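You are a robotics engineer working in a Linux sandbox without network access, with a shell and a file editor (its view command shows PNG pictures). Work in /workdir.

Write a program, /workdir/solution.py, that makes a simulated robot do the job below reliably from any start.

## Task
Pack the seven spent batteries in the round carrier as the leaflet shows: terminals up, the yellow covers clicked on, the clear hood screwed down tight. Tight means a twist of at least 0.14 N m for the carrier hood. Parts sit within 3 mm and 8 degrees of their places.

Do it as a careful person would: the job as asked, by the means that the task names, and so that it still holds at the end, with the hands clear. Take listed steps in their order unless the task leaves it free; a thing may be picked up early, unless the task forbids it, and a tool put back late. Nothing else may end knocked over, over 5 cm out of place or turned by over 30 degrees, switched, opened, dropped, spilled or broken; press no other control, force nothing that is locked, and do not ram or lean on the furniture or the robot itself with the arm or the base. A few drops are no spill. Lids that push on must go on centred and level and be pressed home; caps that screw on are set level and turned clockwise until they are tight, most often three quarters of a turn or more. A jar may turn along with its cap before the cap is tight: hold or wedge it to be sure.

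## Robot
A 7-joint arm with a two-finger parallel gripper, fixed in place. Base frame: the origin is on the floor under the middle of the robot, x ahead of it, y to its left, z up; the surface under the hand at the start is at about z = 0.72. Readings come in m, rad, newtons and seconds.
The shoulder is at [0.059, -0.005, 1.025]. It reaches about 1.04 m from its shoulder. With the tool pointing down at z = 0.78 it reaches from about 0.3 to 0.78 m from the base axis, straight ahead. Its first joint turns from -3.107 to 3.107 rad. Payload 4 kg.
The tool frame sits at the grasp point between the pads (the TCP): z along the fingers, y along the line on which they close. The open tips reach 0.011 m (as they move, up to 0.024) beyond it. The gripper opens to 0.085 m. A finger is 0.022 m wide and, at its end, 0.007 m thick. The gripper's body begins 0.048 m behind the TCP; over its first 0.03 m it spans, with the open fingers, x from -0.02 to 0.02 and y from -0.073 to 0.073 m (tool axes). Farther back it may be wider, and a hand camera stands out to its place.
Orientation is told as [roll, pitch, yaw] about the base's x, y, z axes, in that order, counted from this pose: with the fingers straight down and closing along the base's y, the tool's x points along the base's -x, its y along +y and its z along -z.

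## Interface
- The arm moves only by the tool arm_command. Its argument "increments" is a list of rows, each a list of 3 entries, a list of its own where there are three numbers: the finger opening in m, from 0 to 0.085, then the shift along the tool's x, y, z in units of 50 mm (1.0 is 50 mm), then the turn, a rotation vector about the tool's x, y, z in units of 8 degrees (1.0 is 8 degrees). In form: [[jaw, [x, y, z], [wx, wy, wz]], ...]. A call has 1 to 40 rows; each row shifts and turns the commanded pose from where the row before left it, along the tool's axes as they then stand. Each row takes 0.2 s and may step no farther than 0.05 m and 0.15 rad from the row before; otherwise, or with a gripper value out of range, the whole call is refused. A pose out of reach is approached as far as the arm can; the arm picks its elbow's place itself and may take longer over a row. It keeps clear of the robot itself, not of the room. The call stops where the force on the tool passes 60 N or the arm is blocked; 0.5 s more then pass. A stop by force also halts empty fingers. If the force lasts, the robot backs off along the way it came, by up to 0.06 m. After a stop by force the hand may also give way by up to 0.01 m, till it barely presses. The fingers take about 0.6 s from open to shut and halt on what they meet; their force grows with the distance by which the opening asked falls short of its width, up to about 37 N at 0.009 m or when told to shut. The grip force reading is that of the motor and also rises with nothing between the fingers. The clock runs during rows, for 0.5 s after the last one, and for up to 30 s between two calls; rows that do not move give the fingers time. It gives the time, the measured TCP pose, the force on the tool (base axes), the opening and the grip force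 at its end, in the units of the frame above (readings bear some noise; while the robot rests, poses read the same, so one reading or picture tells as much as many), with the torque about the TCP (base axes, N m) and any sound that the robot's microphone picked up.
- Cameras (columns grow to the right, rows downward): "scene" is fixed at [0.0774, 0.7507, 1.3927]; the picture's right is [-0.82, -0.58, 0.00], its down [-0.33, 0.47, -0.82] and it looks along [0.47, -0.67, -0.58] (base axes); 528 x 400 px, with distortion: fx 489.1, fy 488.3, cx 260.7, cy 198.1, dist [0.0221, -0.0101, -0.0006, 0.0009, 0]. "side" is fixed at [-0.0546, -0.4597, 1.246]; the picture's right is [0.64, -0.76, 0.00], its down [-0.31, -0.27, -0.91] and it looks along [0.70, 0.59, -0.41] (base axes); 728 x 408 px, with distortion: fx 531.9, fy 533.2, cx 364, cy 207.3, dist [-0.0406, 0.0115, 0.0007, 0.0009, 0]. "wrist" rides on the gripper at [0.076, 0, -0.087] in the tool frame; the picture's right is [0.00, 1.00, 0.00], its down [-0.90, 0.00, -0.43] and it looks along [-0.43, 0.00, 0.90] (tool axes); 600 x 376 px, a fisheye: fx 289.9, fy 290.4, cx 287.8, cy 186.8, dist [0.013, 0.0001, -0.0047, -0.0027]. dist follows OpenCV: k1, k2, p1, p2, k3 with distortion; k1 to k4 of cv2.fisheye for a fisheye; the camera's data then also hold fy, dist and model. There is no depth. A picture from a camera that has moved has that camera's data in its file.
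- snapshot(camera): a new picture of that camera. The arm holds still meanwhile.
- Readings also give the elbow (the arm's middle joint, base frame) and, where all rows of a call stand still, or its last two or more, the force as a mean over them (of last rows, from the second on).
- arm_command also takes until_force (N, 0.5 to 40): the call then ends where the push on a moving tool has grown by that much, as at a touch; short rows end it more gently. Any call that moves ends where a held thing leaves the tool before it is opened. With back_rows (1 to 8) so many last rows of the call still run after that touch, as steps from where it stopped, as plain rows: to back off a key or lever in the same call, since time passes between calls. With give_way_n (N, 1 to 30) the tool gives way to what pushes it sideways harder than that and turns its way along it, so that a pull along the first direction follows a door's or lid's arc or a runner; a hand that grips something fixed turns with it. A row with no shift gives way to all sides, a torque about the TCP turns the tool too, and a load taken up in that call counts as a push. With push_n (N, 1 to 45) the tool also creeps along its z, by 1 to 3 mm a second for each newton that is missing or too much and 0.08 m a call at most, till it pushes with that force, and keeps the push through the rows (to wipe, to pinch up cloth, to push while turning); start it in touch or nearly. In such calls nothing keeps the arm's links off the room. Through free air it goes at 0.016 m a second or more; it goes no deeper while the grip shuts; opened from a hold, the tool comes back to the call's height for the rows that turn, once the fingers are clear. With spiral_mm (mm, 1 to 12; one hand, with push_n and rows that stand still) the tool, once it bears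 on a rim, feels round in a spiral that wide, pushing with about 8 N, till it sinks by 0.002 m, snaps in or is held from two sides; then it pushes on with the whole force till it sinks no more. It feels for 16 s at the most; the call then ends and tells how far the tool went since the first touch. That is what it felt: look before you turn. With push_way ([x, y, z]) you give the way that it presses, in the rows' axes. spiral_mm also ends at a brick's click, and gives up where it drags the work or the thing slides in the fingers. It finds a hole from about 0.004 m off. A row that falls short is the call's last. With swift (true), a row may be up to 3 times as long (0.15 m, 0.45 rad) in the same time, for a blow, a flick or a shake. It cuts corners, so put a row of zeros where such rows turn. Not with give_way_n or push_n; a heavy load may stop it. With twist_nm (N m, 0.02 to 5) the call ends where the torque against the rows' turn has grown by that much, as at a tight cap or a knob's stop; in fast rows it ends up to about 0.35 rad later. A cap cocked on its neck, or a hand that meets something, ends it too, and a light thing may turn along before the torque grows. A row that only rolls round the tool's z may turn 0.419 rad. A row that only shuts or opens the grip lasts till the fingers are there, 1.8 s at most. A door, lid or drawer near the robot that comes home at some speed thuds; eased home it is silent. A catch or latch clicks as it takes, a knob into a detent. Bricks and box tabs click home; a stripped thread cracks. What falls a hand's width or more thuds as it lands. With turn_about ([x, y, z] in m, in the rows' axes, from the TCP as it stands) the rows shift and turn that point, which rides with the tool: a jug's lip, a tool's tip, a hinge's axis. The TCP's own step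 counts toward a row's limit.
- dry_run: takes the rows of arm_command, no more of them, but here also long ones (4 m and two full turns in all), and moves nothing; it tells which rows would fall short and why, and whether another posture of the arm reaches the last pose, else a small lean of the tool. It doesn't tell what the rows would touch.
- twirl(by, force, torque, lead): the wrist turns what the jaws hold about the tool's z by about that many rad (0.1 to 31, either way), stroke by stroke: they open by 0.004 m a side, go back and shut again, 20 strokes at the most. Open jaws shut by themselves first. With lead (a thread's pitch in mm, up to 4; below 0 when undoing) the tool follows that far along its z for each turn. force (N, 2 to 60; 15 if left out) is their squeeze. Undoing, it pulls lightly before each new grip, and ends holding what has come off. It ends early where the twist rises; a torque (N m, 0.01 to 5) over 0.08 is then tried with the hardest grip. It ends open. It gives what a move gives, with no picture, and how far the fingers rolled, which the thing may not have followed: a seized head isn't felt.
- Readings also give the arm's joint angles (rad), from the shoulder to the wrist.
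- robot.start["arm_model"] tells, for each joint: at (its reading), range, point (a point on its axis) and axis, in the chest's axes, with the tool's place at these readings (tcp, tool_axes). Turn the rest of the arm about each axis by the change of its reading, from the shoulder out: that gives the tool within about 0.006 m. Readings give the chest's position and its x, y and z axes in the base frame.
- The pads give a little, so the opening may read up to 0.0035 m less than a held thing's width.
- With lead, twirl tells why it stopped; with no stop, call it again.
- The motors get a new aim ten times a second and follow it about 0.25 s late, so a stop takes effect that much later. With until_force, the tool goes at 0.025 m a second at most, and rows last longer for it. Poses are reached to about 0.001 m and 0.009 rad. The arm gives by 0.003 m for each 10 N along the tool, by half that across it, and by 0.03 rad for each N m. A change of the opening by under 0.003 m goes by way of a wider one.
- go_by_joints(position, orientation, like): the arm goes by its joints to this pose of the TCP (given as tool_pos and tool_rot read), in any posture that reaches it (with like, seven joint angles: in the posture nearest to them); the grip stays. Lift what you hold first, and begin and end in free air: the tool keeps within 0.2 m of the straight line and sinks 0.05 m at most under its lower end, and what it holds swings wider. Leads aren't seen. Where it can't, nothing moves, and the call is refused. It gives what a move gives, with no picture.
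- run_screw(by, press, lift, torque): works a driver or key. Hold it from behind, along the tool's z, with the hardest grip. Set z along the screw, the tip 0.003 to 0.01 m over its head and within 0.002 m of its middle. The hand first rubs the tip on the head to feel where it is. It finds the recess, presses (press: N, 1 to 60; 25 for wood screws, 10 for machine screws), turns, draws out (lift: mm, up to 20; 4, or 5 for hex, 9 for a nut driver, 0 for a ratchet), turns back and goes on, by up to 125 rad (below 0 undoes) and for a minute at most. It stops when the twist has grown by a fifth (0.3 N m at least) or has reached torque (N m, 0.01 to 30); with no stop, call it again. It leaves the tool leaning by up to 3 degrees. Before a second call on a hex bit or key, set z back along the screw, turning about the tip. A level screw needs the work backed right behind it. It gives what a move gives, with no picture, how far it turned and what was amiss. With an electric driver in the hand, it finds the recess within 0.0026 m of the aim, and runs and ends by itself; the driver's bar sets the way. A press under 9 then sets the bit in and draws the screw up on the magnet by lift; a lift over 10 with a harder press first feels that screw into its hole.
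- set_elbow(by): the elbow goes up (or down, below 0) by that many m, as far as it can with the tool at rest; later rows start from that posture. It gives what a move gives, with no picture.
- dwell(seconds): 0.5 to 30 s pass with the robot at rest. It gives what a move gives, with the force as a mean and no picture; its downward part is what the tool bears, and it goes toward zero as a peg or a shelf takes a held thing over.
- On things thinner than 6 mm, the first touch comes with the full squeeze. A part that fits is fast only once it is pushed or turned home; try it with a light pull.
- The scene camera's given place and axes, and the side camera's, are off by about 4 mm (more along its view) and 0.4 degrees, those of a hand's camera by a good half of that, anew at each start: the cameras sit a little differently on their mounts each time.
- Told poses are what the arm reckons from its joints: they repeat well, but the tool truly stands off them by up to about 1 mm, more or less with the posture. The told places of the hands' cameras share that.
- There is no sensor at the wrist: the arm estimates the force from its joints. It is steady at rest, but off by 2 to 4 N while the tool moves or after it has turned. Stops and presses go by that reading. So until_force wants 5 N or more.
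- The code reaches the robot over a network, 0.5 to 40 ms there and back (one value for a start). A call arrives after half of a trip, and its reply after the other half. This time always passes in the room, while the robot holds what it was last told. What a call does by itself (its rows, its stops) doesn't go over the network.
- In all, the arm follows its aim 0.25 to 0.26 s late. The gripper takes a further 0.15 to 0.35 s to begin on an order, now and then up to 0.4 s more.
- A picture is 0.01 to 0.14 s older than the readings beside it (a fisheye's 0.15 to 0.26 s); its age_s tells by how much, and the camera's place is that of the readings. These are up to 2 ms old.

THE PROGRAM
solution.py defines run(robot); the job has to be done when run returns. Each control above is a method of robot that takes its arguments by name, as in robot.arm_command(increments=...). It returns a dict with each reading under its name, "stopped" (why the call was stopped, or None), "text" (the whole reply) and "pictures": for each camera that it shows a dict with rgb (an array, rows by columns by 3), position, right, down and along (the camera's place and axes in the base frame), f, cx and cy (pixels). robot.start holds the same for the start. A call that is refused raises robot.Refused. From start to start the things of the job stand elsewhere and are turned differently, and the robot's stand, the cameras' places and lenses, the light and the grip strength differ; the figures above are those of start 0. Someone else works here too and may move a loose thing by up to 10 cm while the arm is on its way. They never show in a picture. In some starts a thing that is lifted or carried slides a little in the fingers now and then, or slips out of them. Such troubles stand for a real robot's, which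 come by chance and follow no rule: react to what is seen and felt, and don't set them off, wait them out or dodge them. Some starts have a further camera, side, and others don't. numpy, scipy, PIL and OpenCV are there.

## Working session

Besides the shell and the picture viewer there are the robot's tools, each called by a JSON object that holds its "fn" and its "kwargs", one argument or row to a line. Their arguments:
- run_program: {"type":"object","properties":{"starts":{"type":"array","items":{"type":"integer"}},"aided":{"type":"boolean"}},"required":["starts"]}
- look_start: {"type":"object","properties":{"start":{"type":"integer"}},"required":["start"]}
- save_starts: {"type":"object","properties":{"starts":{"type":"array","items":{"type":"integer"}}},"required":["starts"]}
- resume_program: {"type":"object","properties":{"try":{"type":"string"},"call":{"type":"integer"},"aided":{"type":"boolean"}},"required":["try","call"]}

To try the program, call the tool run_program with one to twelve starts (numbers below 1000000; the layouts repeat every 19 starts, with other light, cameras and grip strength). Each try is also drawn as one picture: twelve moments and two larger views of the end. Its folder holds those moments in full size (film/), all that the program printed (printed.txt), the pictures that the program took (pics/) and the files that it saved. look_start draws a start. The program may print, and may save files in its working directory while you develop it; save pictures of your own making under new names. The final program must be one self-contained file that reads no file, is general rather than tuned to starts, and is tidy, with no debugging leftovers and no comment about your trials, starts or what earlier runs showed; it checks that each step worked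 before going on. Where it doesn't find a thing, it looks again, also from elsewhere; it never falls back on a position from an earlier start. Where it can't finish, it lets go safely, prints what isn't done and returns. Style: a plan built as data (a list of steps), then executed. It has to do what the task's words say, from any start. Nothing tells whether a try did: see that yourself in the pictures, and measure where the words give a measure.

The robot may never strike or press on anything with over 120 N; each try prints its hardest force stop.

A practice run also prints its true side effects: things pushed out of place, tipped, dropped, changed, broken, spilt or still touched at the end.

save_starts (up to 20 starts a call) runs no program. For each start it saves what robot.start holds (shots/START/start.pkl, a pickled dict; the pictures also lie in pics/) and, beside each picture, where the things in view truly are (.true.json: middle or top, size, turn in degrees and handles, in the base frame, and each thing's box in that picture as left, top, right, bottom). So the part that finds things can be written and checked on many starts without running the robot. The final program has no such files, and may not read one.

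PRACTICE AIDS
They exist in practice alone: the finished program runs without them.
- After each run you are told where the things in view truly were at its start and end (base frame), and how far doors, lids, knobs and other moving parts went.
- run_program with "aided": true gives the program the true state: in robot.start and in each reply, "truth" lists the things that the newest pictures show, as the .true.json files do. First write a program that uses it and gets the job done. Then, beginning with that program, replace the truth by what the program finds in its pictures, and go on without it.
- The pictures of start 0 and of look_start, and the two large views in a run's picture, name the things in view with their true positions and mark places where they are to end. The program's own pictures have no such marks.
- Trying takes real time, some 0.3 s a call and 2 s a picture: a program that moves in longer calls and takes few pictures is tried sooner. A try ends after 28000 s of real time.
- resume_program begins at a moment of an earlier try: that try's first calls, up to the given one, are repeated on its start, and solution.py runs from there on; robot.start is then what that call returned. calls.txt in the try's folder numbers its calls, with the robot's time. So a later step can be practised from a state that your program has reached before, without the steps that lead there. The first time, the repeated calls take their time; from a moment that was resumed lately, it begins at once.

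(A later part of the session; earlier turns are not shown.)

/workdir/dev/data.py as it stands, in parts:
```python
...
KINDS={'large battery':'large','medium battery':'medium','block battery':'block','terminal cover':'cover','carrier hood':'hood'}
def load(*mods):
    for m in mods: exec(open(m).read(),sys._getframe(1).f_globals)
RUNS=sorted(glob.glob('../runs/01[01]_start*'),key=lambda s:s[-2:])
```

```bash
cd /workdir/dev; cat m4_find.py m5_arm.py
```

```text
# ---------------------------------------------------------------- finding things

BODY_COLOUR = {"large": BLUE, "medium": GREEN, "block": BLACK, "cover": YELLOW, "hood": RED}
NEEDED = {"large": 2, "medium": 2, "block": 3, "cover": 3, "hood": 1}
SPARE = {"large": 4, "medium": 1, "block": 6, "cover": 1, "hood": 1}     # further places worth a try
GOOD_MATCH = {"large": 0.41, "medium": 0.38, "block": 0.5, "cover": 0.5, "hood": 0.45, "carrier": 0.42}
UPRIGHT, OVERTURNED, ON_SIDE, ON_END = np.eye(3), FLIP, spin(0, np.pi / 2), spin(1, np.pi / 2)
WAYS_TO_REST = {
    "large": (UPRIGHT, ON_SIDE, OVERTURNED),
    "medium": (UPRIGHT, ON_SIDE, OVERTURNED),
    "block": (UPRIGHT, ON_SIDE, ON_END, OVERTURNED),
    "cover": (UPRIGHT, ON_SIDE, ON_END),
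    "hood": (UPRIGHT,),
}


@dataclass(eq=False)
class Part:
    kind: str
    frame: np.ndarray
    quality: float = 0.0
    socket: int = None              # set once the part is packed

    @property
    def solids(self):
        return part_solids(self.kind, self.frame)


def peaks(image, least, count, spacing):
    """The cells of an image's highest peaks."""
    image, found = image.copy(), []
    while len(found) < count and image.max() > least:
        found.append(np.unravel_index(image.argmax(), image.shape))
        cv2.circle(image, (int(found[-1][1]), int(found[-1][0])), spacing, -1.0, -1)
    return found


def spot_carrier(view):
    """Find the ring of red sockets anywhere on the bench; gives the pose and how well it matches."""
    step = 0.003
    plane = np.stack(np.broadcast_arrays(np.arange(-0.1, 1, step)[:, None], np.arange(-0.7, 0.7, step),
                                         BENCH_Z + BOARD[2] + 0.02), -1)
    pixels = view.project(plane)
    seen = np.float32(sample(view.clear, pixels))
    red = seen * view.likeness(pixels, np.array(RED), 0)
    radius = np.hypot(*np.mgrid[-40:41, -40:41]) * step

    def ring(inner, outer):
        kernel = np.float32((radius >= inner) & (radius < outer))
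        return cv2.filter2D(red, -1, kernel) / (cv2.filter2D(seen, -1, kernel) + 0.2 * kernel.sum())

    match, found = Match("carrier", [(view, view.clear)]), []
    for cell in peaks(ring(0.038, 0.076) - ring(0, 0.03) - 2 * ring(0.085, 0.12), 0.02, 3, 20):
        seeds = pose(plane[cell] - 0.02 * UP, spin(2, np.radians(np.arange(0, 360, 5))))
        for index in np.argsort(-match.score(seeds, 0))[:6]:
            found.append(match.refine(seeds[index], (0.005, 0.005, 0.002, 0, 0, 0.05)))
    return max(((frame, match.quality(frame)) for frame in found), key=lambda pair: pair[1], default=(None, 0.0))


class Scene:
    """What is known of the bench: the board, the carrier and the parts."""

    def __init__(self, carrier):
        self.board, self.carrier, self.parts = carrier, carrier, []

    def loose(self, kind):
        return [part for part in self.parts if part.kind == kind and part.socket is None]

    def missing(self):
        counts = {kind: count - sum(part.kind == kind for part in self.parts) for kind, count in NEEDED.items()}
        return {kind: count for kind, count in counts.items() if count > 0}

    def things(self, *but):
        return [solid for part in self.parts if part not in but for solid in part.solids]

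    def solids(self, *but):
        return bench_solids(self.board) + carrier_solids(self.carrier) + self.things(*but)

    def ground(self, points):
        """The height of the bench, the board or the carrier's disc under each point."""
        local = np.abs((points - self.board[:3, 3]) @ self.board[:3, :2])
        height = self.board[2, 3] - BOARD[2] * (local > np.array(BOARD[:2]) / 2 - 0.002).any(-1)
        on_disc = np.linalg.norm((points - self.carrier[:3, 3])[..., :2], axis=-1) < DISC_RADIUS - 0.002
        return np.where(on_disc, self.carrier[2, 3] + 0.008, height)

    def rested(self, kind, frames):
        """The poses, raised or lowered till the part stands on the ground."""
        points = apply(frames, SHAPES[kind].points)
        return shifted(frames, (self.ground(points) - points[..., 2]).max(-1)[..., None] * UP)

    def balance(self, views):
        """Set the camera's colour balance by the board's wood."""
        points = apply(self.board, grid(np.linspace(-0.09, 0.09, 10), np.linspace(-0.29, 0.29, 30), [0]))
        covers = self.things() + carrier_solids(self.carrier)
        wood = np.vstack([sample(view.rgb, view.project(points))[sample(view.without(covers), view.project(points)) > 0]
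                          for view in views])
        if len(wood) > 30:
            views[0].camera.gain = WOOD_RGB / np.median(wood, 0)

    def match(self, kind, frame, views, but=(), most=4):
        """A match of the kind against the views that show the place best."""
        others = self.things(*but) + carrier_solids(self.carrier)[1:]
        sights = []
        for view in views:
            mask = view.without([solid for solid in others if view.distance(solid.frame) < view.distance(frame)])
            sights.append((Match(kind, [(view, mask)]).shown(frame) ** 2 / view.distance(frame), view, mask))
        sights = sorted((sight for sight in sights if sight[0] > 0.4), key=lambda sight: -sight[0])[:most]
        return Match(kind, [sight[1:] for sight in sights]) if sights else None

    def locate(self, kind, near, views, but=()):
        """Fit a part of the kind that stands, lies or leans near a pose; None if no view shows it."""
        match = self.match(kind, near, views, but)
        if match is None:
            return None
        settle, found = partial(self.rested, kind), []

        def search(seeds, spread, doubt, **options):
            seeds = settle(seeds)
            frame = match.refine(seeds[match.score(seeds, 0).argmax()], spread, settle=settle, **options)
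            found.append((match.quality(frame) - doubt, frame))
            found.sort(key=lambda pair: -pair[0])

        def search_resting(way, centre, reach):
            spins = kind not in CELLS or way is ON_SIDE
            options = grid(*[(-reach, 0, reach)] * 2, [0], np.radians(np.arange(0, 360, 20)) if spins else [0])
            search(pose(centre + options[:, :3], spin(2, options[:, 3]) @ way),
                   (0.5 * reach, 0.5 * reach, 0, 0, 0, 0.15 * spins), 0.03 * (way is not UPRIGHT))

        for way in WAYS_TO_REST[kind]:
            search_resting(way, near[:3, 3], 0.008)
        for way in WAYS_TO_REST[kind][:2]:
            search_resting(way, found[0][1][:3, 3], 0.004)
        lean = 0.07 if kind == "hood" else 0.3
        for seed in found[0][1], found[min(2, len(found) - 1)][1]:
            moves = RANDOM.normal(size=(150, 6)) * [0.002, 0.002, 0, lean, lean, 0.5 * lean]
            search(pose(seed[:3, 3] + moves[:, :3], turn(moves[:, 3:]) @ seed[:3, :3]),
                   (0.002, 0.002, 0, 0.5 * lean, 0.5 * lean, 0.12), 0.035, stages=(0, 0, 1, 1, 1, 1, 2, 2, 2, 2))
        return Part(kind, found[0][1], found[0][0])

    def candidates(self, kind, views, count):
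        """Places at which the views agree on the kind's colour."""
        step = 0.004
        plane = apply(self.board, np.stack(np.broadcast_arrays(
            np.arange(BENCH_FRONT + 0.005, LEAFLET_BACK - 0.02, step)[:, None], np.arange(*WORK_AREA_Y, step), 0.0), -1))
        plane[..., 2] = self.ground(plane) + (HOOD_DROP if kind == "hood" else 0.010)
        covers = self.things() + [leaflet_solid(self.board)]
        covers += carrier_solids(self.carrier) if kind in ("block", "hood") else []
        total, weight = 0.0, 4.0
        for view in views:
            pixels = view.project(plane)
            share = sample(view.without(covers), pixels) / ((plane - view.told[:3, 3]) ** 2).sum(-1)
            total, weight = total + share * view.likeness(pixels, np.array(BODY_COLOUR[kind]), 1), weight + share
        support = cv2.GaussianBlur(total / weight, (0, 0), 1.5)
        sides = [np.minimum(np.roll(support, shift, (0, 1)), np.roll(support, np.negative(shift), (0, 1)))
                 for shift in ((10, 0), (7, 7), (0, 10), (-7, 7))]
        support -= np.max(sides, 0)
        return [pose(plane[cell]) for cell in peaks(support, 0.07, count, 6)]

    def find_parts(self, views):
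        """Look in the views for the parts whose places are not known."""
        for kinds in ("hood", "cover", "medium"), ("large", "block"):
            wanted = {kind: count for kind, count in self.missing().items() if kind in kinds}
            found = [self.locate(kind, self.rested(kind, near), views)
                     for kind, count in wanted.items() for near in self.candidates(kind, views, count + SPARE[kind])]
            for part in sorted(filter(None, found), key=lambda part: GOOD_MATCH[part.kind] - part.quality):
                apart = clearance(SHAPES[part.kind].points, part.frame, self.things()) > -0.003
                match = self.match(part.kind, part.frame, views)
                if apart and match and part.kind in self.missing():
                    part.quality *= min(1.0, 0.65 + 0.15 * sum(
                        Match(part.kind, [sight]).shown(part.frame) for sight in match.sights))
                    if part.quality > GOOD_MATCH[part.kind]:
                        self.parts.append(part)


# ---------------------------------------------------------------- moving the arm

TOOL_ZERO = np.diag([-1.0, 1.0, -1.0])
CAMERA_AT, CAMERA_AIM = np.array([0.076, 0.0, -0.087]), np.radians(19)
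ROW_SHIFT, ROW_TURN = 0.05, np.radians(8)


def line(start, end, step=0.04, turn_step=0.13):
    """Evenly spaced poses from start, which is left out, to end."""
    swing = turn_vector(start[:3, :3].T @ end[:3, :3])
    count = int(max(1, np.ceil(gap(start, end) / step), np.ceil(np.linalg.norm(swing) / turn_step)))
    shares = np.arange(1, count + 1)[:, None] / count
    return pose(start[:3, 3] + shares * (end - start)[:3, 3], start[:3, :3] @ turn(shares * swing))


def view_poses(target, options):
    """Tool poses that look at the target, for rows of camera heading, slant and distance."""
    camera_heading, slant, distance = options.T
    rotation = pointing_down(camera_heading, CAMERA_AIM - slant)
    seen_at = CAMERA_AT + distance[:, None] * [-np.sin(CAMERA_AIM), 0, np.cos(CAMERA_AIM)]
    return pose(target - (rotation @ seen_at[..., None])[..., 0], rotation)


class Arm:
    """The robot's controls in terms of poses."""

    def __init__(self, robot):
        self.robot, self.kinematics = robot, Kinematics(robot.start)
        self.jaw, self.camera = OPEN, Camera()
        self.read(robot.start)

    def read(self, reply):
        self.tool = pose(reply["tool_pos"], Rotation.from_euler("xyz", reply["tool_rot"]).as_matrix() @ TOOL_ZERO)
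        self.joints, self.width = np.array(reply["joint angles"]), reply["grip_width"]
        self.force, self.torque = np.array(reply["wrist_force"]), np.array(reply["wrist_torque"])
        self.stopped, self.text = reply.get("stopped") or "", reply.get("text", "")

    def follow(self, poses, rest=0, **guards):
        """Go through the poses, a row each, and then stand still for so many rows."""
        frames = np.array([self.tool, *poses])
        frames = np.concatenate([frames, np.repeat(frames[-1:], rest, 0)])
        rows = [[self.jaw, (step[:3, 3] / ROW_SHIFT).tolist(), (turn_vector(step[:3, :3]) / ROW_TURN).tolist()]
                for step in inverse(frames[:-1]) @ frames[1:]]
        for first in range(0, len(rows), 40):
            self.read(self.robot.arm_command(increments=rows[first:first + 40], **guards))
            if self.stopped:
                break

    def move(self, *goals, step=0.04, rest=0, **guards):
        legs = [line(start, end, step) for start, end in zip((self.tool,) + goals, goals)]
        self.follow(np.concatenate(legs), rest, **guards)

    def grip(self, opening, **guards):
        self.jaw = float(np.clip(opening, SHUT, OPEN))
        self.follow([], 1, **guards)

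    def swing(self, goal, posture):
        angles = Rotation.from_matrix(goal[:3, :3] @ TOOL_ZERO).as_euler("xyz")
        try:
            self.read(self.robot.go_by_joints(position=goal[:3, 3].tolist(), orientation=angles.tolist(),
                                              like=posture.tolist()))
        except self.robot.Refused as refusal:
            raise Trouble(f"the arm refused a move: {refusal}") from refusal

    def route(self, goal, solids, points, margin=0.014):
        """The lowest clear way to the goal: two corners, and the posture to swing to between them."""
        kinematics = self.kinematics
        ends = np.array([self.tool, goal])
        leeway = np.minimum(clearance(points, ends, solids) - 0.002, margin)
        for lift, pull in sorted(itertools.product((0, .015, .03, .05, .075, .1, .15, .22, .3), (0, .07, .14)),
                                 key=lambda detour: detour[0] + 0.4 * detour[1]):
            corners = kinematics.drawn_in(ends, ends[:, 2, 3].min() + lift, pull)
            postures, costs = kinematics.best(corners, self.joints)
            if np.isinf(costs[1]):
                continue
            start = kinematics.nearest(corners[0], self.joints) if gap(corners[0], self.tool) > 0.03 else self.joints
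            straight = np.abs(postures[1] - start).max() < 1.1 and max(abs(start[6]), abs(postures[1, 6])) < 2.8
            if straight:
                middle = line(corners[0], corners[1], 0.012, 0.08)
            else:
                shares = np.linspace(0, 1, 8 + int(14 * np.abs(postures[1] - start).max()))[:, None]
                middle = kinematics.forward(start + shares * (postures[1] - start))
                middle = shifted(middle, (1 - shares) * (corners[0] - middle[0])[:3, 3])
            legs = (middle, leeway.min()), (line(ends[0], corners[0], 0.012), leeway[0]), \
                (line(ends[1], corners[1], 0.012), leeway[1])
            if all(clearance(points, leg, solids).min() >= least for leg, least in legs):
                return corners, None if straight else postures[1]
        raise Trouble("there is no clear way for the hand")

    def travel(self, goal, solids, points):
        """Go to the goal through free air and come to rest there."""
        (first, second), posture = self.route(goal, solids, points)
        if posture is None:
            way = [corner for corner, end in ((first, self.tool), (second, goal)) if gap(corner, end) > 0.002]
            self.move(*way, goal, rest=2)
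            return
        if gap(first, self.tool) > 0.002:
            self.move(first)
        if not self.stopped:
            self.swing(second, posture)
        if not self.stopped:
            self.move(goal, rest=2)

    def look(self):
        reply = self.robot.snapshot(camera="wrist")
        return View(reply["pictures"]["wrist"], self.tool, self.width, self.camera)
```

```bash
cd /workdir/dev; cat collect.py; cat t5.py t6.py data.py viz.py
```

```text
import pickle
CARR={0:(.635,.18),1:(.585,.08),2:(.685,.08),3:(.585,.18),4:(.685,.08),5:(.585,.13),6:(.635,.08),7:(.635,.13),8:(.357,.258),9:(.585,.18),10:(.685,.13),11:(.535,.13),12:(.685,.13),13:(.585,.18),14:(.635,.23),15:(.685,.03),16:(.585,.13),17:(.635,.13),18:(.585,.08)}
def spot_carrier(view):
    step=0.003
    xs,ys=np.arange(-0.1,1.0,step),np.arange(-0.7,0.7,step)
    plane=np.stack(np.broadcast_arrays(xs[:,None],ys,BENCH_Z+BOARD[2]+0.02),-1)
    px=view.project(plane); rgb=sample(view.rgb,px).astype(np.float32)+8; clear=sample(view.clear,px).astype(np.float32)
    red=np.clip(3*(1-rgb[...,1:].max(-1)/rgb[...,0])-1.0,0,1)*clear
    r=np.hypot(*np.mgrid[-40:41,-40:41])*step
    def mean(im,lo,hi):
        k=((r>=lo)&(r<hi)).astype(np.float32); return cv2.filter2D(im,-1,k)/(cv2.filter2D(clear,-1,k)+0.2*k.sum())
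    sc=(mean(red,0.038,0.076)-mean(red,0,0.03)-2*mean(red,0.085,0.12))
    i=np.unravel_index(sc.argmax(),sc.shape); return plane[i]
def run(robot):
    arm=Arm(robot); shots=[]; truth={}
    def keep(pic,tr,tag):
        shots.append(dict(pic=dict(pic),tool=arm.tool,width=arm.width,truth=tr,tag=tag,q=arm.joints))
        for t in tr or []:
            if 'size' in t: truth[(t['name'],tuple(np.round(t['centre'],2)))]=t
    keep(robot.start['pictures']['wrist'],robot.start.get('truth'),'start')
    c=spot_carrier(View(robot.start['pictures']['wrist'],arm.tool,arm.width,np.eye(4)))
    xy=min(CARR.values(),key=lambda p:np.hypot(*(np.array(p)-c[:2])))
    board=pose((*xy,0.729),spin(2,np.pi/4 if xy[0]<0.4 else 0)); print('carrier',c,xy)
    solids=bench_solids(board)+[box((-.2,.3),(-.6,.5),(0,0.11),frame=board)]
    pts=hand_points(OPEN)
    def look(target,h,slant,d,tag,solids=solids):
        az=np.arctan2(target[1],target[0]-0.06)
        off=grid(np.radians([0,-15,15,-30,30,-50,50]),np.radians([0,-10,10,20]),[0,0.03,0.06,0.1])
        tools=view_poses(target,off+[az+h,slant,d])
        q,cost=arm.kinematics.best(tools,arm.joints)
        cost=cost*0.5+np.abs(off)@[1.5,2,10]
        for i in np.argsort(cost):
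            if np.isinf(cost[i]): print('no view',tag); return
            if clearance(pts,tools[i:i+1],solids)[0]>0.02: break
        t0=arm.text.split('\n')[0]
        try: arm.travel(tools[i],solids,pts)
        except Trouble as e: print('trouble',tag,e); return
        o=robot.snapshot(camera='wrist'); keep(o['pictures']['wrist'],o.get('truth'),tag)
        if gap(arm.tool,tools[i])>0.003 or arm.stopped: print(tag,'off',off[i].round(2),arm.tool[:3,3].round(3),round(gap(arm.tool,tools[i]),4),arm.joints.round(1),arm.stopped)
    sg=np.sign(arm.joints[6])
    tour=[(0,0.17,140,25,.33),(0,-.12,140,30,.30),(0.04,-.33,135,30,.28),(0,0,100,35,.22),(0,0,20,12,.22),(0,0,-70,30,.22),(0,0,-140,14,.22),(0,-.12,-140,30,.30),(0.06,-.30,-125,35,.28)]
    for k,(u,v,h,s,d) in enumerate(tour):
        look(apply(board,[[u,v,0.02]])[0],sg*np.radians(h),np.radians(s),d,f'tour{k}')
    kinds={'large battery':'large','medium battery':'medium','block battery':'block','terminal cover':'cover','carrier hood':'hood'}
    things=[t for t in truth.values() if t['name'] in kinds]
    rng=np.random.default_rng(int(xy[0]*1000+c[1]*1e5))
    pick=[t for t in things if t['tilt']>2]; rest=[t for t in things if t['tilt']<=2]
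    pick+= [rest[i] for i in rng.permutation(len(rest))[:max(1,3-len(pick))]]
    sol=bench_solids(board)+carrier_solids(board)+[Solid(pose(t['centre']),np.array([1,1,0])*max(t['size'][0],0.0 if t['tilt']<2 else t['size'][2])*1.1+[0,0,t['size'][2]],True) for t in things]
    for t in pick:
        look(np.array(t['centre']),-sg*np.radians(rng.uniform(60,135)),np.radians(24),0.17,'close '+kinds[t['name']],sol)
    pickle.dump(dict(shots=shots,board=board,things=things),open('shots.pkl','wb'))
    print(len(shots),len(things),arm.text[:40])
from data import *
load('m0_head.py','m1_solids.py','m2_view.py','m3_fit.py')
for k,s in SHAPES.items(): print(k,len(s.points),len(s.spots),end='; ')
print()
cal={}
for r in RUNS:
    D=pickle.load(open(r+'/shots.pkl','rb')); B=D['board']; cam=Camera(); t0=time.time()
    V=[View(s['pic'],s['tool'],s['width'],cam) for s in D['shots']]
    g=apply(B,grid(np.linspace(-.09,.09,10),np.r_[np.linspace(-.29,-.1,12),.1,.12],[0]))
    c=np.vstack([sample(v.rgb,v.project(g))[sample(v.clear,v.project(g))>0] for v in V]); cam.gain=WOOD_RGB/np.median(c,0)
    vs=V[4:8]; seen=[Match('carrier',[(v,v.clear)]).refine(B,(.004,.004,0.002,0,0,.03)) for v in vs]
    q=[Match('carrier',[(v,v.clear)]).quality(f) for v,f in zip(vs,seen)]
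    t1=time.time(); car,res=calibrate(vs,seen)
    t2=time.time(); bo=Match('board',[(v,v.clear) for v in V[1:4]]).refine(shifted(B,[.005,-.01,0]),(.01,.01,0,0,0,.03))
    after=np.array([(Match('carrier',[(v,v.clear)]).refine(car,(.001,.001,0,0,0,.01),(1,1,2,2,2,2))-B)[:2,3] for v in V[1:10]])*1000
    print(r[-2:],np.round(q,2),'mount',(cam.mount[:3,3]*1000).round(1),(turn_vector(cam.mount[:3,:3])*1000).round(1),'err',((car-B)[:3,3]*1000).round(1),round((heading(car)-heading(B))*57.3,2),round(res,2),'board',((bo-B)[:2,3]*1000).round(1),'sd',np.median(abs(after),0).round(2),'t',round(t1-t0,1),round(t2-t1,1))
    cal[r]=(cam.mount,cam.gain,car,bo)
pickle.dump(cal,open('cal.pkl','wb'))
from data import *
load('m0_head.py','m1_solids.py','m2_view.py','m3_fit.py','m4_find.py','viz.py')
from multiprocessing import Pool
cv2.setNumThreads(1)
cal=pickle.load(open('cal.pkl','rb'))
def err(p,T):
    t=min((t for t in T if KINDS[t['name']]==p.kind),key=lambda t:np.linalg.norm(p.frame[:3,3]-t['centre']))
    d=(p.frame[:3,3]-0.041*(p.kind=='hood')*p.frame[:3,2]-t['centre'])*1000; per={'hood':45}.get(p.kind,180)
    dy=(np.degrees(heading(p.frame))-t['yaw']+per/2)%per-per/2 if p.kind in('block','cover','hood') and t['tilt']<5 else 0
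    return t,d,dy,np.degrees(tilt(p.frame))-t['tilt']
def one(r):
    D=pickle.load(open(r+'/shots.pkl','rb')); out=[]; t0=time.time()
    cam=Camera(); V=[View(s['pic'],s['tool'],s['width'],cam) for s in D['shots']]
    c0,q0=spot_carrier(V[0]); t1=time.time()
    cam.mount,cam.gain,car,bo=cal[r]
    S=Scene(car); S.board=bo; alls=[]
    loc=S.locate
    def spy(*a,**k):
        p=loc(*a,**k); alls.append(p); return p
    S.locate=spy
    S.find_parts(V[1:10]); E=[]
    for p in S.parts:
        t,d,dy,dt=err(p,D['things']); E.append(np.linalg.norm(d))
        if np.linalg.norm(d)>4 or abs(dy)>4 or abs(dt)>4: out.append(f"   {p.kind} q={p.quality:.2f} d={d.round(1)} dy={dy:.0f} dt={dt:.0f} (tilt {t['tilt']})")
    false={k:max([p.quality for p in alls if p and p.kind==k and np.linalg.norm(err(p,D['things'])[1])>25],default=0) for k in NEEDED}
    true={k:min([p.quality for p in S.parts if p.kind==k],default=0) for k in NEEDED}
    ims=[]
    for p in alls:
        if not p: continue
        t,d,dy,dt=err(p,D['things'])
        if (np.linalg.norm(d)>25 and p.quality>0.48) or (p in S.parts and (p.quality<0.5 or abs(dt)>4.5)):
            m=S.match(p.kind,p.frame,V[1:10],but=[q for q in S.parts if gap(q.frame,p.frame)<0.03]); row=[crop(v,p.frame[:3,3],[p.frame],p.kind,half=0.1 if p.kind=='hood' else 0.045,size=150) for v,_ in (m.sights if m else [(V[1],0)])]
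            row=np.hstack(row+[row[0]*0]*(4-len(row))); cv2.putText(row,f"{r[-2:]} {p.kind} {p.quality:.2f} {(inverse(bo)@p.frame)[:2,3].round(2)}",(3,14),0,.5,(0,255,0)); ims.append(row)
    return ims,'\n'.join([f"{r[-2:]} spot q={q0:.2f} {((c0-D['board'])[:2,3]*1000).round()} {np.degrees(wrap(heading(c0)-heading(bo))):.0f} miss={S.missing()} med={np.median(E):.1f} t={t1-t0:.0f},{time.time()-t1:.0f} "+' '.join(f"{k[0]}:{true[k]:.2f}/{false[k]:.2f}" for k in NEEDED)]+out)
if __name__=='__main__':
    rs=[r for r in RUNS if len(sys.argv)<2 or r[-2:] in sys.argv[1:]]
    A=[]
    for ims,o in Pool(2).imap(one,rs): print(o); A+=ims
    if A: sheet(A[:21],3)
import pickle,glob,time,sys
KINDS={'large battery':'large','medium battery':'medium','block battery':'block','terminal cover':'cover','carrier hood':'hood'}
def load(*mods):
    for m in mods: exec(open(m).read(),sys._getframe(1).f_globals)
RUNS=sorted(glob.glob('../runs/01[01]_start*'),key=lambda s:s[-2:])
def crop(v,centre,frames=(),kind=None,half=0.045,size=200,cls=None):
    u=v.project(np.array(centre)); h=int(half*290/np.linalg.norm(v.told[:3,3]-centre)*1.1)+2
    def cut(im): return cv2.resize(cv2.getRectSubPix(im,(2*h+1,2*h+1),(float(u[0]),float(u[1]))),(size,size),interpolation=cv2.INTER_CUBIC)
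    im=cut(np.clip(v.rgb*v.camera.gain*1.15,0,255).astype(np.uint8))[...,::-1].copy(); k=size/(2*h+1)
    for f,c in zip(frames,[(0,0,255),(255,255,0),(255,0,255)]):
        s=SHAPES[kind]; eye=(inverse(f)@v.frame)[:3,3]; fa=((eye-s.points[:,None])*s.normals).sum(-1)>0
        for p in v.project(apply(f,s.points[np.where(fa.all(1),s.creases,fa.any(1))>0])):
            q=((p-u)*k+size/2-0.5).round().astype(int); cv2.circle(im,(int(q[0]),int(q[1])),1,c,-1) if size>260 else cv2.line(im,(int(q[0]),int(q[1])),(int(q[0])+1,int(q[1])),c)
    if cls is not None: im=np.vstack([cv2.cvtColor(cut(v.maps(0)[1].reshape(8,*v.rgb.shape[:2])[cls]),cv2.COLOR_GRAY2BGR),im])
    return im[::-1,::-1].copy()
def sheet(ims,n,path='../v/a.png'):
    ims=list(ims)
    while len(ims)%n: ims.append(ims[0]*0)
    cv2.imwrite(path,np.vstack([np.hstack(ims[i:i+n]) for i in range(0,len(ims),n)]))
```

```bash
cd /workdir; cat v/layouts.txt | cut -c1-900 | head -60; ls runs; cat dev/e2.py dev/e2h.py dev/e3.py dev/e4.py
```

```text
START 0 [0.4845, -0.2461, 1.0635] [0.0, 0.0, 0.0] ['scene', 'wrist', 'side'] [0.0591, -0.0053, 0.0] 1.0246 [('scene', 489.1, [0.08, 0.75, 1.39]), ('wrist', 289.9, [0.41, -0.25, 1.15]), ('side', 531.9, [-0.05, -0.46, 1.25])]
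   block battery 0.511 0.117 0.744 | -174.0 0 0.72
   block battery 0.557 -0.193 0.744 | 67.0 0 0.72
   block battery 0.736 -0.108 0.753 | 89.0 0 0.729
   carrier hood 0.595 0.421 0.779 | -165.0 0 0.729
   large battery 0.536 -0.015 0.76 | 144.0 0 0.729
   large battery 0.62 0.035 0.76 | -174.0 0 0.729
   medium battery 0.601 -0.161 0.745 | 98.0 0 0.72
   medium battery 0.65 -0.088 0.754 | 54.0 0 0.729
   terminal cover 0.525 -0.078 0.735 | 27.0 26 0.72
   terminal cover 0.527 -0.137 0.732 | 167.0 25 0.72
   terminal cover 0.757 -0.178 0.728 | -64.0 0 0.72
START 1 [0.5318, -0.1129, 0.9712] [0.0, -0.002, 0.0] ['scene', 'wrist', 'side'] [0.0612, -0.0052, 0.0] 1.0249 [('scene', 461.6, [0.08, 0.7, 1.41]), ('wrist', 289.9, [0.46, -0.11, 1.06]), ('side', 531.9, [0.0, -0.58, 1.26])]
  ?? {'name': 'plain carton top front flap', 'centre': [0.95, -0.114, 0.944], 'handles': [[0.951, -0.114, 0.969]], 'moves': 'turns', 'axis': [0.28, 0.96, 0.0], 'pivot': [0.949, -0.114, 0.907], 'now': 2.0, 'shut_open': [90.0, 0.0], 'box': [105, 46, 157, 81]}
  ?? {'name': 'plain carton top front flap', 'centre': [0.95, -0.114, 0.944], 'handles': [[0.951, -0.114, 0.969]], 'moves': 'turns', 'axis': [0.28, 0.96, 0.0], 'pivot': [0.949, -0.114, 0.907], 'now': 2.0, 'shut_open': [90.0, 0.0]}
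  ?? {'name': 'plain carton top front flap', 'centre': [0.95, -0.114, 0.944], 'handles': [[0.951, -0.114, 0.969]], 'moves': 'turns', 'axis': [0.28, 0.96, 0.0], 'pivot': [0.949, -0.114, 0.907], 'now': 2.0, 'shut_open': [90.0, 0.0], 'box': [517, 99, 575, 153]}
   battery board 0.585 0.08 0.724 | -90.0 0 0.72 [0.61, 0.21, 0.009]
   battery carrie 0.585 0.08 0.779 | -90.0 0 0.729 [0.176, 0.176, 0.1]
   block battery 0.517 -0.246 0.744 | -15.0 0 0.72
   block battery 0.522 0.227 0.753 | 2.0 0 0.729
   block battery 0.585 -0.126 0.753 | -91.0 0 0.729
   carrier hood 0.57 0.384 0.779 | -76.0 0 0.729
   large battery 0.535 -0.1 0.76 | 36.0 0 0.729
   large battery 0.779 -0.197 0.751 | 134.0 0 0.72
   leaflet 0.8 0.08 0.853 | -90.0 0 0.72 [0.42, 0.193, 0.265]
   medium battery 0.624 -0.043 0.754 | 74.0 0 0.729
   medium battery 0.672 -0.208 0.754 | 61.0 0 0.729
   plain carton 0.949 -0.114 0.816 | -106.0 0 0.725 [0.146, 0.003, 0.182]
   terminal cover 0.472 -0.163 0.735 | -50.0 22 0.72
   terminal cover 0.604 -0.302 0.728 | 136.0 0 0.72
   terminal cover 0.739 -0.253 0.728 | -168.0 0 0.72
START 2 [0.4322, -0.3084, 1.0295] [0.0, 0.0, 0.0] ['scene', 'wrist', 'side'] [0.0575, -0.0048, 0.0] 1.0248 [('scene', 476.5, [0.39, -0.73, 1.36]), ('wrist', 289.9, [0.36, -0.31, 1.12]), ('side', 531.9, [0.04, 0.71, 1.09])]
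   block battery 0.561 0.015 0.744 | -37.0 0 0.72
   block battery 0.564 -0.259 0.744 | 103.0 0 0.72
   block battery 0.782 -0.262 0.733 | -7.0 90 0.72
   carrier hood 0.685 0.288 0.779 | -90.0 0 0.729
   large battery 0.691 -0.119 0.76 | -26.0 0 0.729
   large battery 0.763 -0.054 0.76 | 8.0 0 0.729
   medium battery 0.565 0.189 0.745 | 123.0 0 0.72
   medium battery 0.768 -0.316 0.745 | -62.0 0 0.72
   terminal cover 0.564 -0.161 0.733 | -62.0 30 0.72
   terminal cover 0.614 -0.249 0.728 | -144.0 0 0.72
   terminal cover 0.658 -0.323 0.728 | -24.0 0 0.72
START 3 [0.378, 0.3745, 1.0098] [0.0, 0.0, 0.0] ['scene', 'wrist', 'side'] [0.0641, -0.0035, 0.0] 1.0248 [('scene', 491.6, [0.17, -0.54, 1.37]), ('wrist', 289.9, [0.3, 0.37, 1.1]), ('side', 531.9, [-0.33, -1.24, 1.17])]
   battery board 0.585 0.18 0.724 | -90.0 0 0.72 [0.61, 0.21, 0.009]
   battery carrie 0.585 0.18 0.779 | -90.0 0 0.729 [0.176, 0.176, 0.1]
   block battery 0.475 -0.141 0.744 | -6.0 0 0.72
   block battery 0.562 -0.172 0.744 | 96.0 0 0.72
   block battery 0.747 -0.074 0.744 | 158.0 0 0.72
   carrier hood 0.579 0.409 0.779 | 8.0 0 0.729
   large battery 0.457 0.224 0.751 | 4.0 0 0.72
   large battery 0.669 -0.014 0.76 | 168.0 0 0.729
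   medium battery 0.454 -0.024 0.745 | 68.0 0 0.72
   medium battery 0.817 -0.123 0.745 | 111.0 0 0.72
   terminal cover 0.546 -0.074 0.737 | -76.0 0 0.729
   terminal cover 0.633 -0.18 0.728 | 16.0 0 0.72
   terminal cover 0.649 0.044 0.737 | -30.0 0 0.729
START 4 [0.5096, -0.1873, 0.9783] [0.0, 0.002, 0.0] ['scene', 'wrist', 'side'] [0.0602, -0.0054, 0.0] 1.0248 [('scene', 458.4, [0.22, 0.56, 1.49]), ('wrist', 289.9, [0.43, -0.19, 1.07]), ('side', 531.9, [0.09, -0.56, 1.26])]
   battery board 0.685 0.08 0.724 | -90.0 0 0.72 [0.61, 0.21, 0.009]
   battery carrie 0.685 0.08 0.779 | -90.0 0 0.729 [0.176, 0.176, 0.1]
002_start0
003_start1
004_start1
005_start1
006_start0
007_start0
008_start0
009_start0
010_start25
010_start27
011_start19
011_start20
011_start21
011_start28
011_start29
011_start30
011_start31
011_start33
011_start34
011_start35
011_start36
011_start37
def near(a,name,p):
    return min(a.truth(name),key=lambda t:np.linalg.norm(np.array(t['centre'][:2])-p[:2]))
def tell(a,name,p):
    t=near(a,name,p); c=a.truth('battery carrier'); print('   ',t['centre'],t['yaw'],t['tilt'],t['foot_top_z'],[(x['centre'],x['yaw']) for x in c])
def travel(a,p,h,z=0.89,jaw=None):
    a.go(np.r_[a.p[:2],z],tag='up')
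    a.joints(np.r_[p[:2],z],down(h))
def pick(a,name,near_p,h,w,dz):
    for k in range(3):
        t=near(a,name,np.array(near_p)); p=np.array(t['centre']); p[2]=t['foot_top_z'][0]+dz
        hh=h
        if h is None:
            hh=np.radians(t['yaw'])
            if np.cos(hh-np.arctan2(p[1],p[0]))<-0.95: hh+=np.pi
        travel(a,p,hh); a.go(p+[0,0,0.06],down(hh),jaw=w+0.02,still=2); a.snap(); a.go(p,down(hh),still=1); a.grip(0.0); a.snap()
        a.go(p+[0,0,0.05],still=2); a.snap()
        if a.o['grip_width']>0.005: return t
        a.grip(0.06); a.snap()
    raise SystemError
C=[None]
def sock(a,i):
    c=a.truth('battery carrier')
    if c: C[0]=c[0]
    t=2*np.pi*i/7+np.radians(C[0]['yaw']+90); return np.r_[C[0]['centre'][:2],0.737]+0.057*np.array([np.cos(t),np.sin(t),0]),t
def place(a,name,i,dz,clear,force,w,off=(0,0),flip=0):
    p,h=sock(a,i); p=p+np.r_[off,dz]; h+=flip*np.pi
    travel(a,p,h); a.snap(); p=sock(a,i)[0]+np.r_[off,dz]; assert a.o['grip_width']>0.005
    a.go(p+[0,0,clear+0.004],down(h),still=1);a.go(p+[0,0,clear+0.004],down(h),still=2,tag='hover'); a.snap(); print(name,p); tell(a,name,p)
    a.go(p-[0,0,0.004],down(h),step=0.003,until_force=6,tag='touch'); a.snap(); tell(a,name,p)
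    if a.p[2]>p[2]+0.008:
        a.take(a.r.arm_command(increments=[[0.0,[0,0,0],[0,0,0]]]*5,push_n=force,spiral_mm=4),'spiral')
    else:
        for f in (8,15,force):
            a.take(a.r.arm_command(increments=[[0.0,[0,0,0],[0,0,0]]]*6,push_n=f),'push')
    a.snap(); tell(a,name,p); assert a.p[2]<p[2]+0.008
    a.grip(w+0.008); a.go(a.p+[0,0,0.06],still=2); a.snap(); tell(a,name,p)
def run(robot):
    a=A(robot); a.go([0.55,0.0,1.0]); a.snap(); a.go(a.p); sock(a,0)
    try:
        pick(a,'large battery',[0.536,-0.015],-2.6,0.033,0.055)
        place(a,'large battery',4,0.055,0.02,25,0.033)
        pick(a,'medium battery',[0.65,-0.088],-2.6,0.026,0.048)
        place(a,'medium battery',6,0.048,0.02,25,0.026,off=(0.002,0))
        pick(a,'block battery',[0.557,-0.193],None,0.018,0.048)
        place(a,'block battery',5,0.048,0.02,25,0.018)
        pick(a,'terminal cover',[0.757,-0.178],None,0.022,0.027) if 0 else None
    finally: a.save()
def near(a,name,p):
    return min(a.truth(name),key=lambda t:np.linalg.norm(np.array(t['centre'][:2])-p[:2]))
def tell(a,name,p):
    t=near(a,name,p); c=a.truth('battery carrier'); print('   ',t['centre'],t['yaw'],t['tilt'],t['foot_top_z'],[(x['centre'],x['yaw']) for x in c])
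def travel(a,p,h,z=0.89,jaw=None):
    a.go(np.r_[a.p[:2],z],tag='up')
    a.joints(np.r_[p[:2],z],down(h))
def pick(a,name,near_p,h,w,dz):
    for k in range(3):
        t=near(a,name,np.array(near_p)); p=np.array(t['centre']); p[2]=t['foot_top_z'][0]+dz
        hh=h
        if h is None:
            hh=np.radians(t['yaw'])
            if np.cos(hh-np.arctan2(p[1],p[0]))<-0.95: hh+=np.pi
        travel(a,p,hh); a.go(p+[0,0,0.06],down(hh),jaw=w+0.02,still=2); a.snap(); a.go(p,down(hh),still=1); a.grip(0.0); a.snap()
        a.go(p+[0,0,0.05],still=2); a.snap()
        if a.o['grip_width']>0.005: return t
        a.grip(0.06); a.snap()
    raise SystemError
C=[None]
def sock(a,i):
    c=a.truth('battery carrier')
    if c: C[0]=c[0]
    t=2*np.pi*i/7+np.radians(C[0]['yaw']+90); return np.r_[C[0]['centre'][:2],0.737]+0.057*np.array([np.cos(t),np.sin(t),0]),t
def place(a,name,i,dz,clear,force,w,off=(0,0),flip=0):
    p,h=sock(a,i); p=p+np.r_[off,dz]; h+=flip*np.pi
    travel(a,p,h); a.snap(); p=sock(a,i)[0]+np.r_[off,dz]; assert a.o['grip_width']>0.005
    a.go(p+[0,0,clear+0.004],down(h),still=1);a.go(p+[0,0,clear+0.004],down(h),still=2,tag='hover'); a.snap(); print(name,p); tell(a,name,p)
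    a.go(p-[0,0,0.004],down(h),step=0.003,until_force=6,tag='touch'); a.snap(); tell(a,name,p)
    if a.p[2]>p[2]+0.008:
        a.take(a.r.arm_command(increments=[[0.0,[0,0,0],[0,0,0]]]*5,push_n=force,spiral_mm=4),'spiral')
    else:
        for f in (8,15,force):
            a.take(a.r.arm_command(increments=[[0.0,[0,0,0],[0,0,0]]]*6,push_n=f),'push')
    a.snap(); tell(a,name,p); assert a.p[2]<p[2]+0.008
    a.grip(w+0.008); a.go(a.p+[0,0,0.06],still=2); a.snap(); tell(a,name,p)
def run(robot):
    print(list(robot.start))
    a=A(robot); a.jaw=0.03; C[0]=dict(centre=[0.635,0.18,0.779],yaw=-90); a.go(a.p+[0,0,0.03]); a.snap(); a.go(a.p)
    try:
        t=near(a,'terminal cover',np.array([0.757,-0.178])); p=np.array([0.757,-0.178,0.747]); h=np.radians(116)
        a.joints([0.74,-0.178,0.88],down(h)); a.go(p+[0,0,0.05],down(h),jaw=0.045,still=2); a.snap(); a.go(p,down(h),still=1); a.grip(0.0); a.snap()
        a.go(p+[-0.01,0,0.1],still=2); a.snap()
        name='terminal cover'
        p,h=sock(a,5); p=p+[0,0,0.05+0.027]
        travel(a,p,h); a.snap(); a.go(p+[0,0,0.005],down(h),still=1); a.go(p+[0,0,0.005],down(h),still=2,tag='hover'); a.snap(); tell(a,name,p)
        a.go(p-[0,0,0.02],down(h),step=0.003,until_force=6,tag='touch'); a.snap(); tell(a,name,p)
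        for f in (4,8,12,16,22):
            a.take(a.r.arm_command(increments=[[0.0,[0,0,0],[0,0,0]]]*6,push_n=f),'push')
        a.snap(); tell(a,name,p)
        a.go(a.p+[0,0,0.008],step=0.002,until_force=5,tag='pull',still=0); a.snap(); tell(a,name,p)
        a.grip(0.03); a.go(a.p+[0,0,0.06],still=2); a.snap(); tell(a,name,p)
        name='carrier hood'; p=np.array([0.595,0.421,0.8385]); h=np.radians(-165+22.5+45)
        a.go(np.r_[a.p[:2],0.9],jaw=0.055); a.joints([0.58,0.41,0.9],down(h)); a.snap(); a.go(p,down(h),still=1); a.go(p,down(h),still=1); a.grip(0.0); a.snap()
        a.go(p+[-0.01,-0.01,0.115],still=2,tag='lift'); a.snap(); tell(a,name,p)
        p=np.array([0.635,0.18,0.953]); a.go(p,down(h),still=2); a.snap(); p[2]=0.875; a.go(p,down(h),still=2); a.go(p,down(h),still=2,tag='hover'); a.snap(); tell(a,name,p)
        p[2]=0.84; a.go(p,down(h),step=0.003,until_force=6,tag='touch'); a.snap(); tell(a,name,p); a.snap('side')
    finally: a.save()
def roll(a,ang,step,jaw,tag,**k):
    n=int(np.ceil(abs(ang)/step)); a.jaw=jaw
    o=a.take(a.r.arm_command(increments=[[jaw,[0,0,0],[0,0,ang/n/np.radians(8)]]]*n,**k),tag); print('   q',a.q.round(2)); return o
def run(robot):
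    a=A(robot); a.jaw=0.055; name='carrier hood'; p=np.array([0.635,0.18,0.85]); t0=time.time()
    try:
        h=np.radians(15+22.5+135-45); a.joints(p,down(h)); a.go(p,down(h)); print(a.q)
        for k in range(3):
            a.grip(0.0)
            o=roll(a,np.radians(270),0.4,0.0,'turn',push_n=5,twist_nm=0.2); tell(a,name,p); print(time.time()-t0)
            if o['stopped']: break
            a.grip(0.05); roll(a,-np.radians(270),0.4,0.05,'back')
        a.snap(); tell(a,name,p)
        for k in range(12):
            roll(a,0.05,0.025,0.0,'more',push_n=10)
            if k%3==2: a.snap(); tell(a,name,p)
    finally: a.save()
```

View /workdir/start0/pics/000_scene.png

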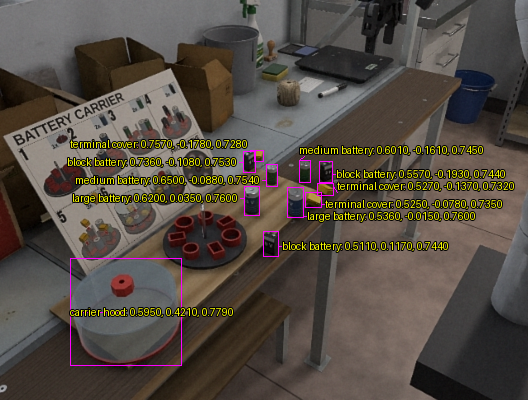

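```bash
cd /workdir/dev; cat > t10.py <<'E'
from data import *
import numpy as np
for r in RUNS:
    D=pickle.load(open(r+'/shots.pkl','rb')); B=D['board']
    print(int(r[-2:])%19,B[:2,3],' '.join(f"{KINDS[t['name']][0]}({t['centre'][0]:.2f},{t['centre'][1]:.2f},{t['centre'][2]:.3f} y{t['yaw']:.0f} t{t['tilt']:.0f})" for t in D['things'] if t['tilt']>1 or t['name']=='carrier hood'))
E
python3 t10.py; grep -A14 -E "START (10|13|16|18) " ../v/layouts.txt | grep -E "START|\| .* [1-9][0-9]* 0\.7" | cut -c1-80; cat base.py
```

```text
0 [0.635 0.18 ] c(0.53,-0.08,0.735 y27 t26) c(0.53,-0.14,0.732 y167 t25) h(0.59,0.42,0.779 y-165 t0)
1 [0.585 0.08 ] c(0.47,-0.16,0.735 y-50 t22) h(0.57,0.38,0.779 y-76 t0)
2 [0.685 0.08 ] b(0.78,-0.26,0.733 y-7 t90) c(0.56,-0.16,0.733 y-62 t30) h(0.69,0.29,0.779 y-90 t0)
6 [0.635 0.08 ] l(0.70,-0.27,0.736 y180 t90) c(0.62,-0.23,0.735 y26 t27) h(0.61,0.30,0.779 y-169 t0)
8 [0.357 0.258] m(0.58,-0.00,0.733 y-134 t90) h(0.14,0.47,0.779 y63 t0)
9 [0.585 0.18 ] h(0.53,0.43,0.779 y42 t6)
10 [0.685 0.13 ] l(0.85,-0.15,0.736 y94 t90) c(0.56,0.01,0.732 y-122 t28) h(0.65,0.37,0.779 y-65 t0)
11 [0.535 0.13 ] c(0.49,-0.19,0.731 y172 t90) h(0.51,0.43,0.779 y-140 t0)
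12 [0.685 0.13 ] l(0.72,-0.23,0.736 y-179 t90) h(0.62,0.40,0.777 y-125 t5)
14 [0.635 0.23 ] b(0.78,-0.04,0.733 y171 t90) h(0.58,0.47,0.779 y-137 t0)
15 [0.685 0.03 ] h(0.63,0.31,0.777 y154 t5)
16 [0.585 0.13 ] b(0.53,-0.21,0.729 y-167 t90) h(0.56,0.39,0.779 y-91 t0)
17 [0.635 0.13 ] c(0.52,-0.18,0.732 y99 t29) c(0.53,0.00,0.736 y-136 t26) h(0.61,0.43,0.779 y-119 t0)
18 [0.585 0.08 ] m(0.52,-0.26,0.733 y179 t90) c(0.47,-0.19,0.733 y-178 t21) h(0.58,0.36,0.779 y94 t0)
START 10 [0.4103, -0.295, 1.034] [0.0, 0.0, 0.0] ['scene', 'wrist', 'side'] [0.0
   large battery 0.848 -0.147 0.736 | 94.0 90 0.717
   terminal cover 0.563 0.014 0.732 | -122.0 28 0.72
START 11 [0.4137, 0.0974, 1.0775] [0.0, 0.0, 0.0] ['scene', 'wrist', 'side'] [0.
START 13 [0.3357, 0.321, 1.0311] [-0.002, -0.002, 0.004] ['scene', 'wrist', 'sid
START 14 [0.4528, -0.1154, 1.0358] [0.0, 0.0, -0.002] ['scene', 'wrist', 'side']
START 16 [0.3439, -0.2503, 1.0126] [0.0, 0.0, 0.0] ['scene', 'wrist', 'side'] [0
   block battery 0.533 -0.206 0.729 | -167.0 90 0.72
START 17 [0.533, -0.1054, 1.0275] [-0.002, 0.0, -0.002] ['scene', 'wrist', 'side
START 18 [0.4576, -0.1953, 1.0431] [0.0, -0.002, 0.0] ['scene', 'wrist', 'side']
   medium battery 0.524 -0.262 0.733 | 179.0 90 0.718
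   terminal cover 0.468 -0.188 0.733 | -178.0 21 0.72
import numpy as np, pickle, time, cv2
from scipy.spatial.transform import Rotation as Rot
from scipy.optimize import least_squares
R0=np.diag([-1.,1,-1]); UP=np.array([0,0,1.])
def rmat(rpy): return Rot.from_euler('xyz',rpy).as_matrix()@R0
def rpy(R): return Rot.from_matrix(R@R0).as_euler('xyz')
def rv(v): return Rot.from_rotvec(v).as_matrix()
def logr(R): return Rot.from_matrix(R).as_rotvec()
def down(h,pitch=0.,roll=0.):
    x=np.array([np.cos(h),np.sin(h),0]); z=-UP
    return np.column_stack([x,np.cross(z,x),z])@rv([0,pitch,0])@rv([roll,0,0])
class Kin:
    def __init__(s,start):
        m=start['arm_model']; c=np.array(start['chest position'])
        s.q0=np.array(m['at']); s.lim=np.array(m['range']); s.pt=np.array(m['point'])+c; s.ax=np.array(m['axis']); s.ax/=np.linalg.norm(s.ax,axis=1)[:,None]
        s.tcp=np.array(m['tcp'])+c; s.R=np.array(m['tool_axes']).T
    def fk(s,q):
        R=np.eye(3);t=np.zeros(3);P=[];A=[]
        for i in range(7):
            P.append(R@s.pt[i]+t);A.append(R@s.ax[i])
            Ri=rv(s.ax[i]*(q[i]-s.q0[i])); t=t+R@(s.pt[i]-Ri@s.pt[i]); R=R@Ri
        return R@s.tcp+t,R@s.R,np.array(P),np.array(A)
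    def ik(s,p,R,q3=0.):
        az=np.arctan2(p[1],p[0]-0.06); h=np.arctan2(R[1,1],R[0,1])+np.pi/2
        q=np.array([az,0.8,q3,1.2,0,1.1,(h-az+np.pi)%(2*np.pi)-np.pi])
        for it in range(60):
            pp,RR,P,A=s.fk(q); e=np.r_[p-pp,0.3*logr(R@RR.T)]
            if np.linalg.norm(e)<1e-5: break
            J=np.vstack([np.cross(A,pp-P).T,0.3*A.T]); J[:,2]=0
            d=J.T@np.linalg.solve(J@J.T+1e-5*np.eye(6),e); q=q+d*min(1,0.4/np.abs(d).max())
        return (q+np.pi)%(2*np.pi)-np.pi,np.linalg.norm(e)
class A:
    def __init__(s,r):
        s.r=r; s.k=Kin(r.start if 'arm_model' in r.start else AM); s.jaw=0.085; s.shots=[]; s.take(r.start)
    def take(s,o,tag=None):
        s.o=o; s.p=np.array(o['tool_pos']); s.R=rmat(o['tool_rot']); s.q=np.array(o['joint angles'])
        if tag and (not tag.startswith(('go','up','joints','fine')) or o['stopped'] or 'heard' in o):
            extra=[l for l in o['text'].split('\n') if not l.startswith(('t:','tool_','wrist_','grip_w','finger_f','joint','elbow','chest'))]
            print(f"{tag} t={o['t']} p={o['tool_pos']} r={o['tool_rot']} F={o['wrist_force']} T={o['wrist_torque']} w={o['grip_width']} ff={o['finger_force']}",*[e[:70] for e in extra])
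        return o
    def rows(s,p,R,step=0.04,rot=None):
        p=np.array(p,float); r=logr(s.R.T@R) if rot is None else rot
        n=int(max(1,np.ceil(np.linalg.norm(p-s.p)/step),np.ceil(np.linalg.norm(r)/0.14)))
        rows=[];Rc=s.R.copy()
        for i in range(n):
            rows.append([s.jaw,(Rc.T@(p-s.p)/n/0.05).tolist(),(r/n/np.radians(8)).tolist()]); Rc=Rc@rv(r/n)
        return rows
    def go(s,p,R=None,jaw=None,step=0.04,rot=None,tag='go',still=0,**k):
        if jaw is not None: s.jaw=jaw
        if R is None: R=s.R
        return s.take(s.r.arm_command(increments=s.rows(p,R,step,rot)+[[s.jaw,[0,0,0],[0,0,0]]]*still,**k),tag+str(np.round(p,4).tolist()))
    def fine(s,p,R,n=2):
        for i in range(n): s.go(p,R,tag='fine')
    def grip(s,w,n=1,**k):
        s.jaw=w; return s.take(s.r.arm_command(increments=[[w,[0,0,0],[0,0,0]]]*n,**k),f'grip {w}')
    def joints(s,p,R,q3=0.):
        q,e=s.k.ik(np.array(p),R,q3)
        return s.take(s.r.go_by_joints(position=list(map(float,p)),orientation=rpy(R).tolist(),like=q.tolist()),'joints'+str(np.round(p,4).tolist()))
    def snap(s,cam='wrist'):
        o=s.r.snapshot(camera=cam); d=dict(o['pictures'][cam]); d.update(cam=cam,truth=o.get('truth'),p=s.p,R=s.R,q=s.q,w=s.o['grip_width']); s.shots.append(d); return d
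    def truth(s,name): return [t for t in s.o['truth'] if t['name']==name]
    def save(s): pickle.dump(s.shots,open('shots.pkl','wb'))
```

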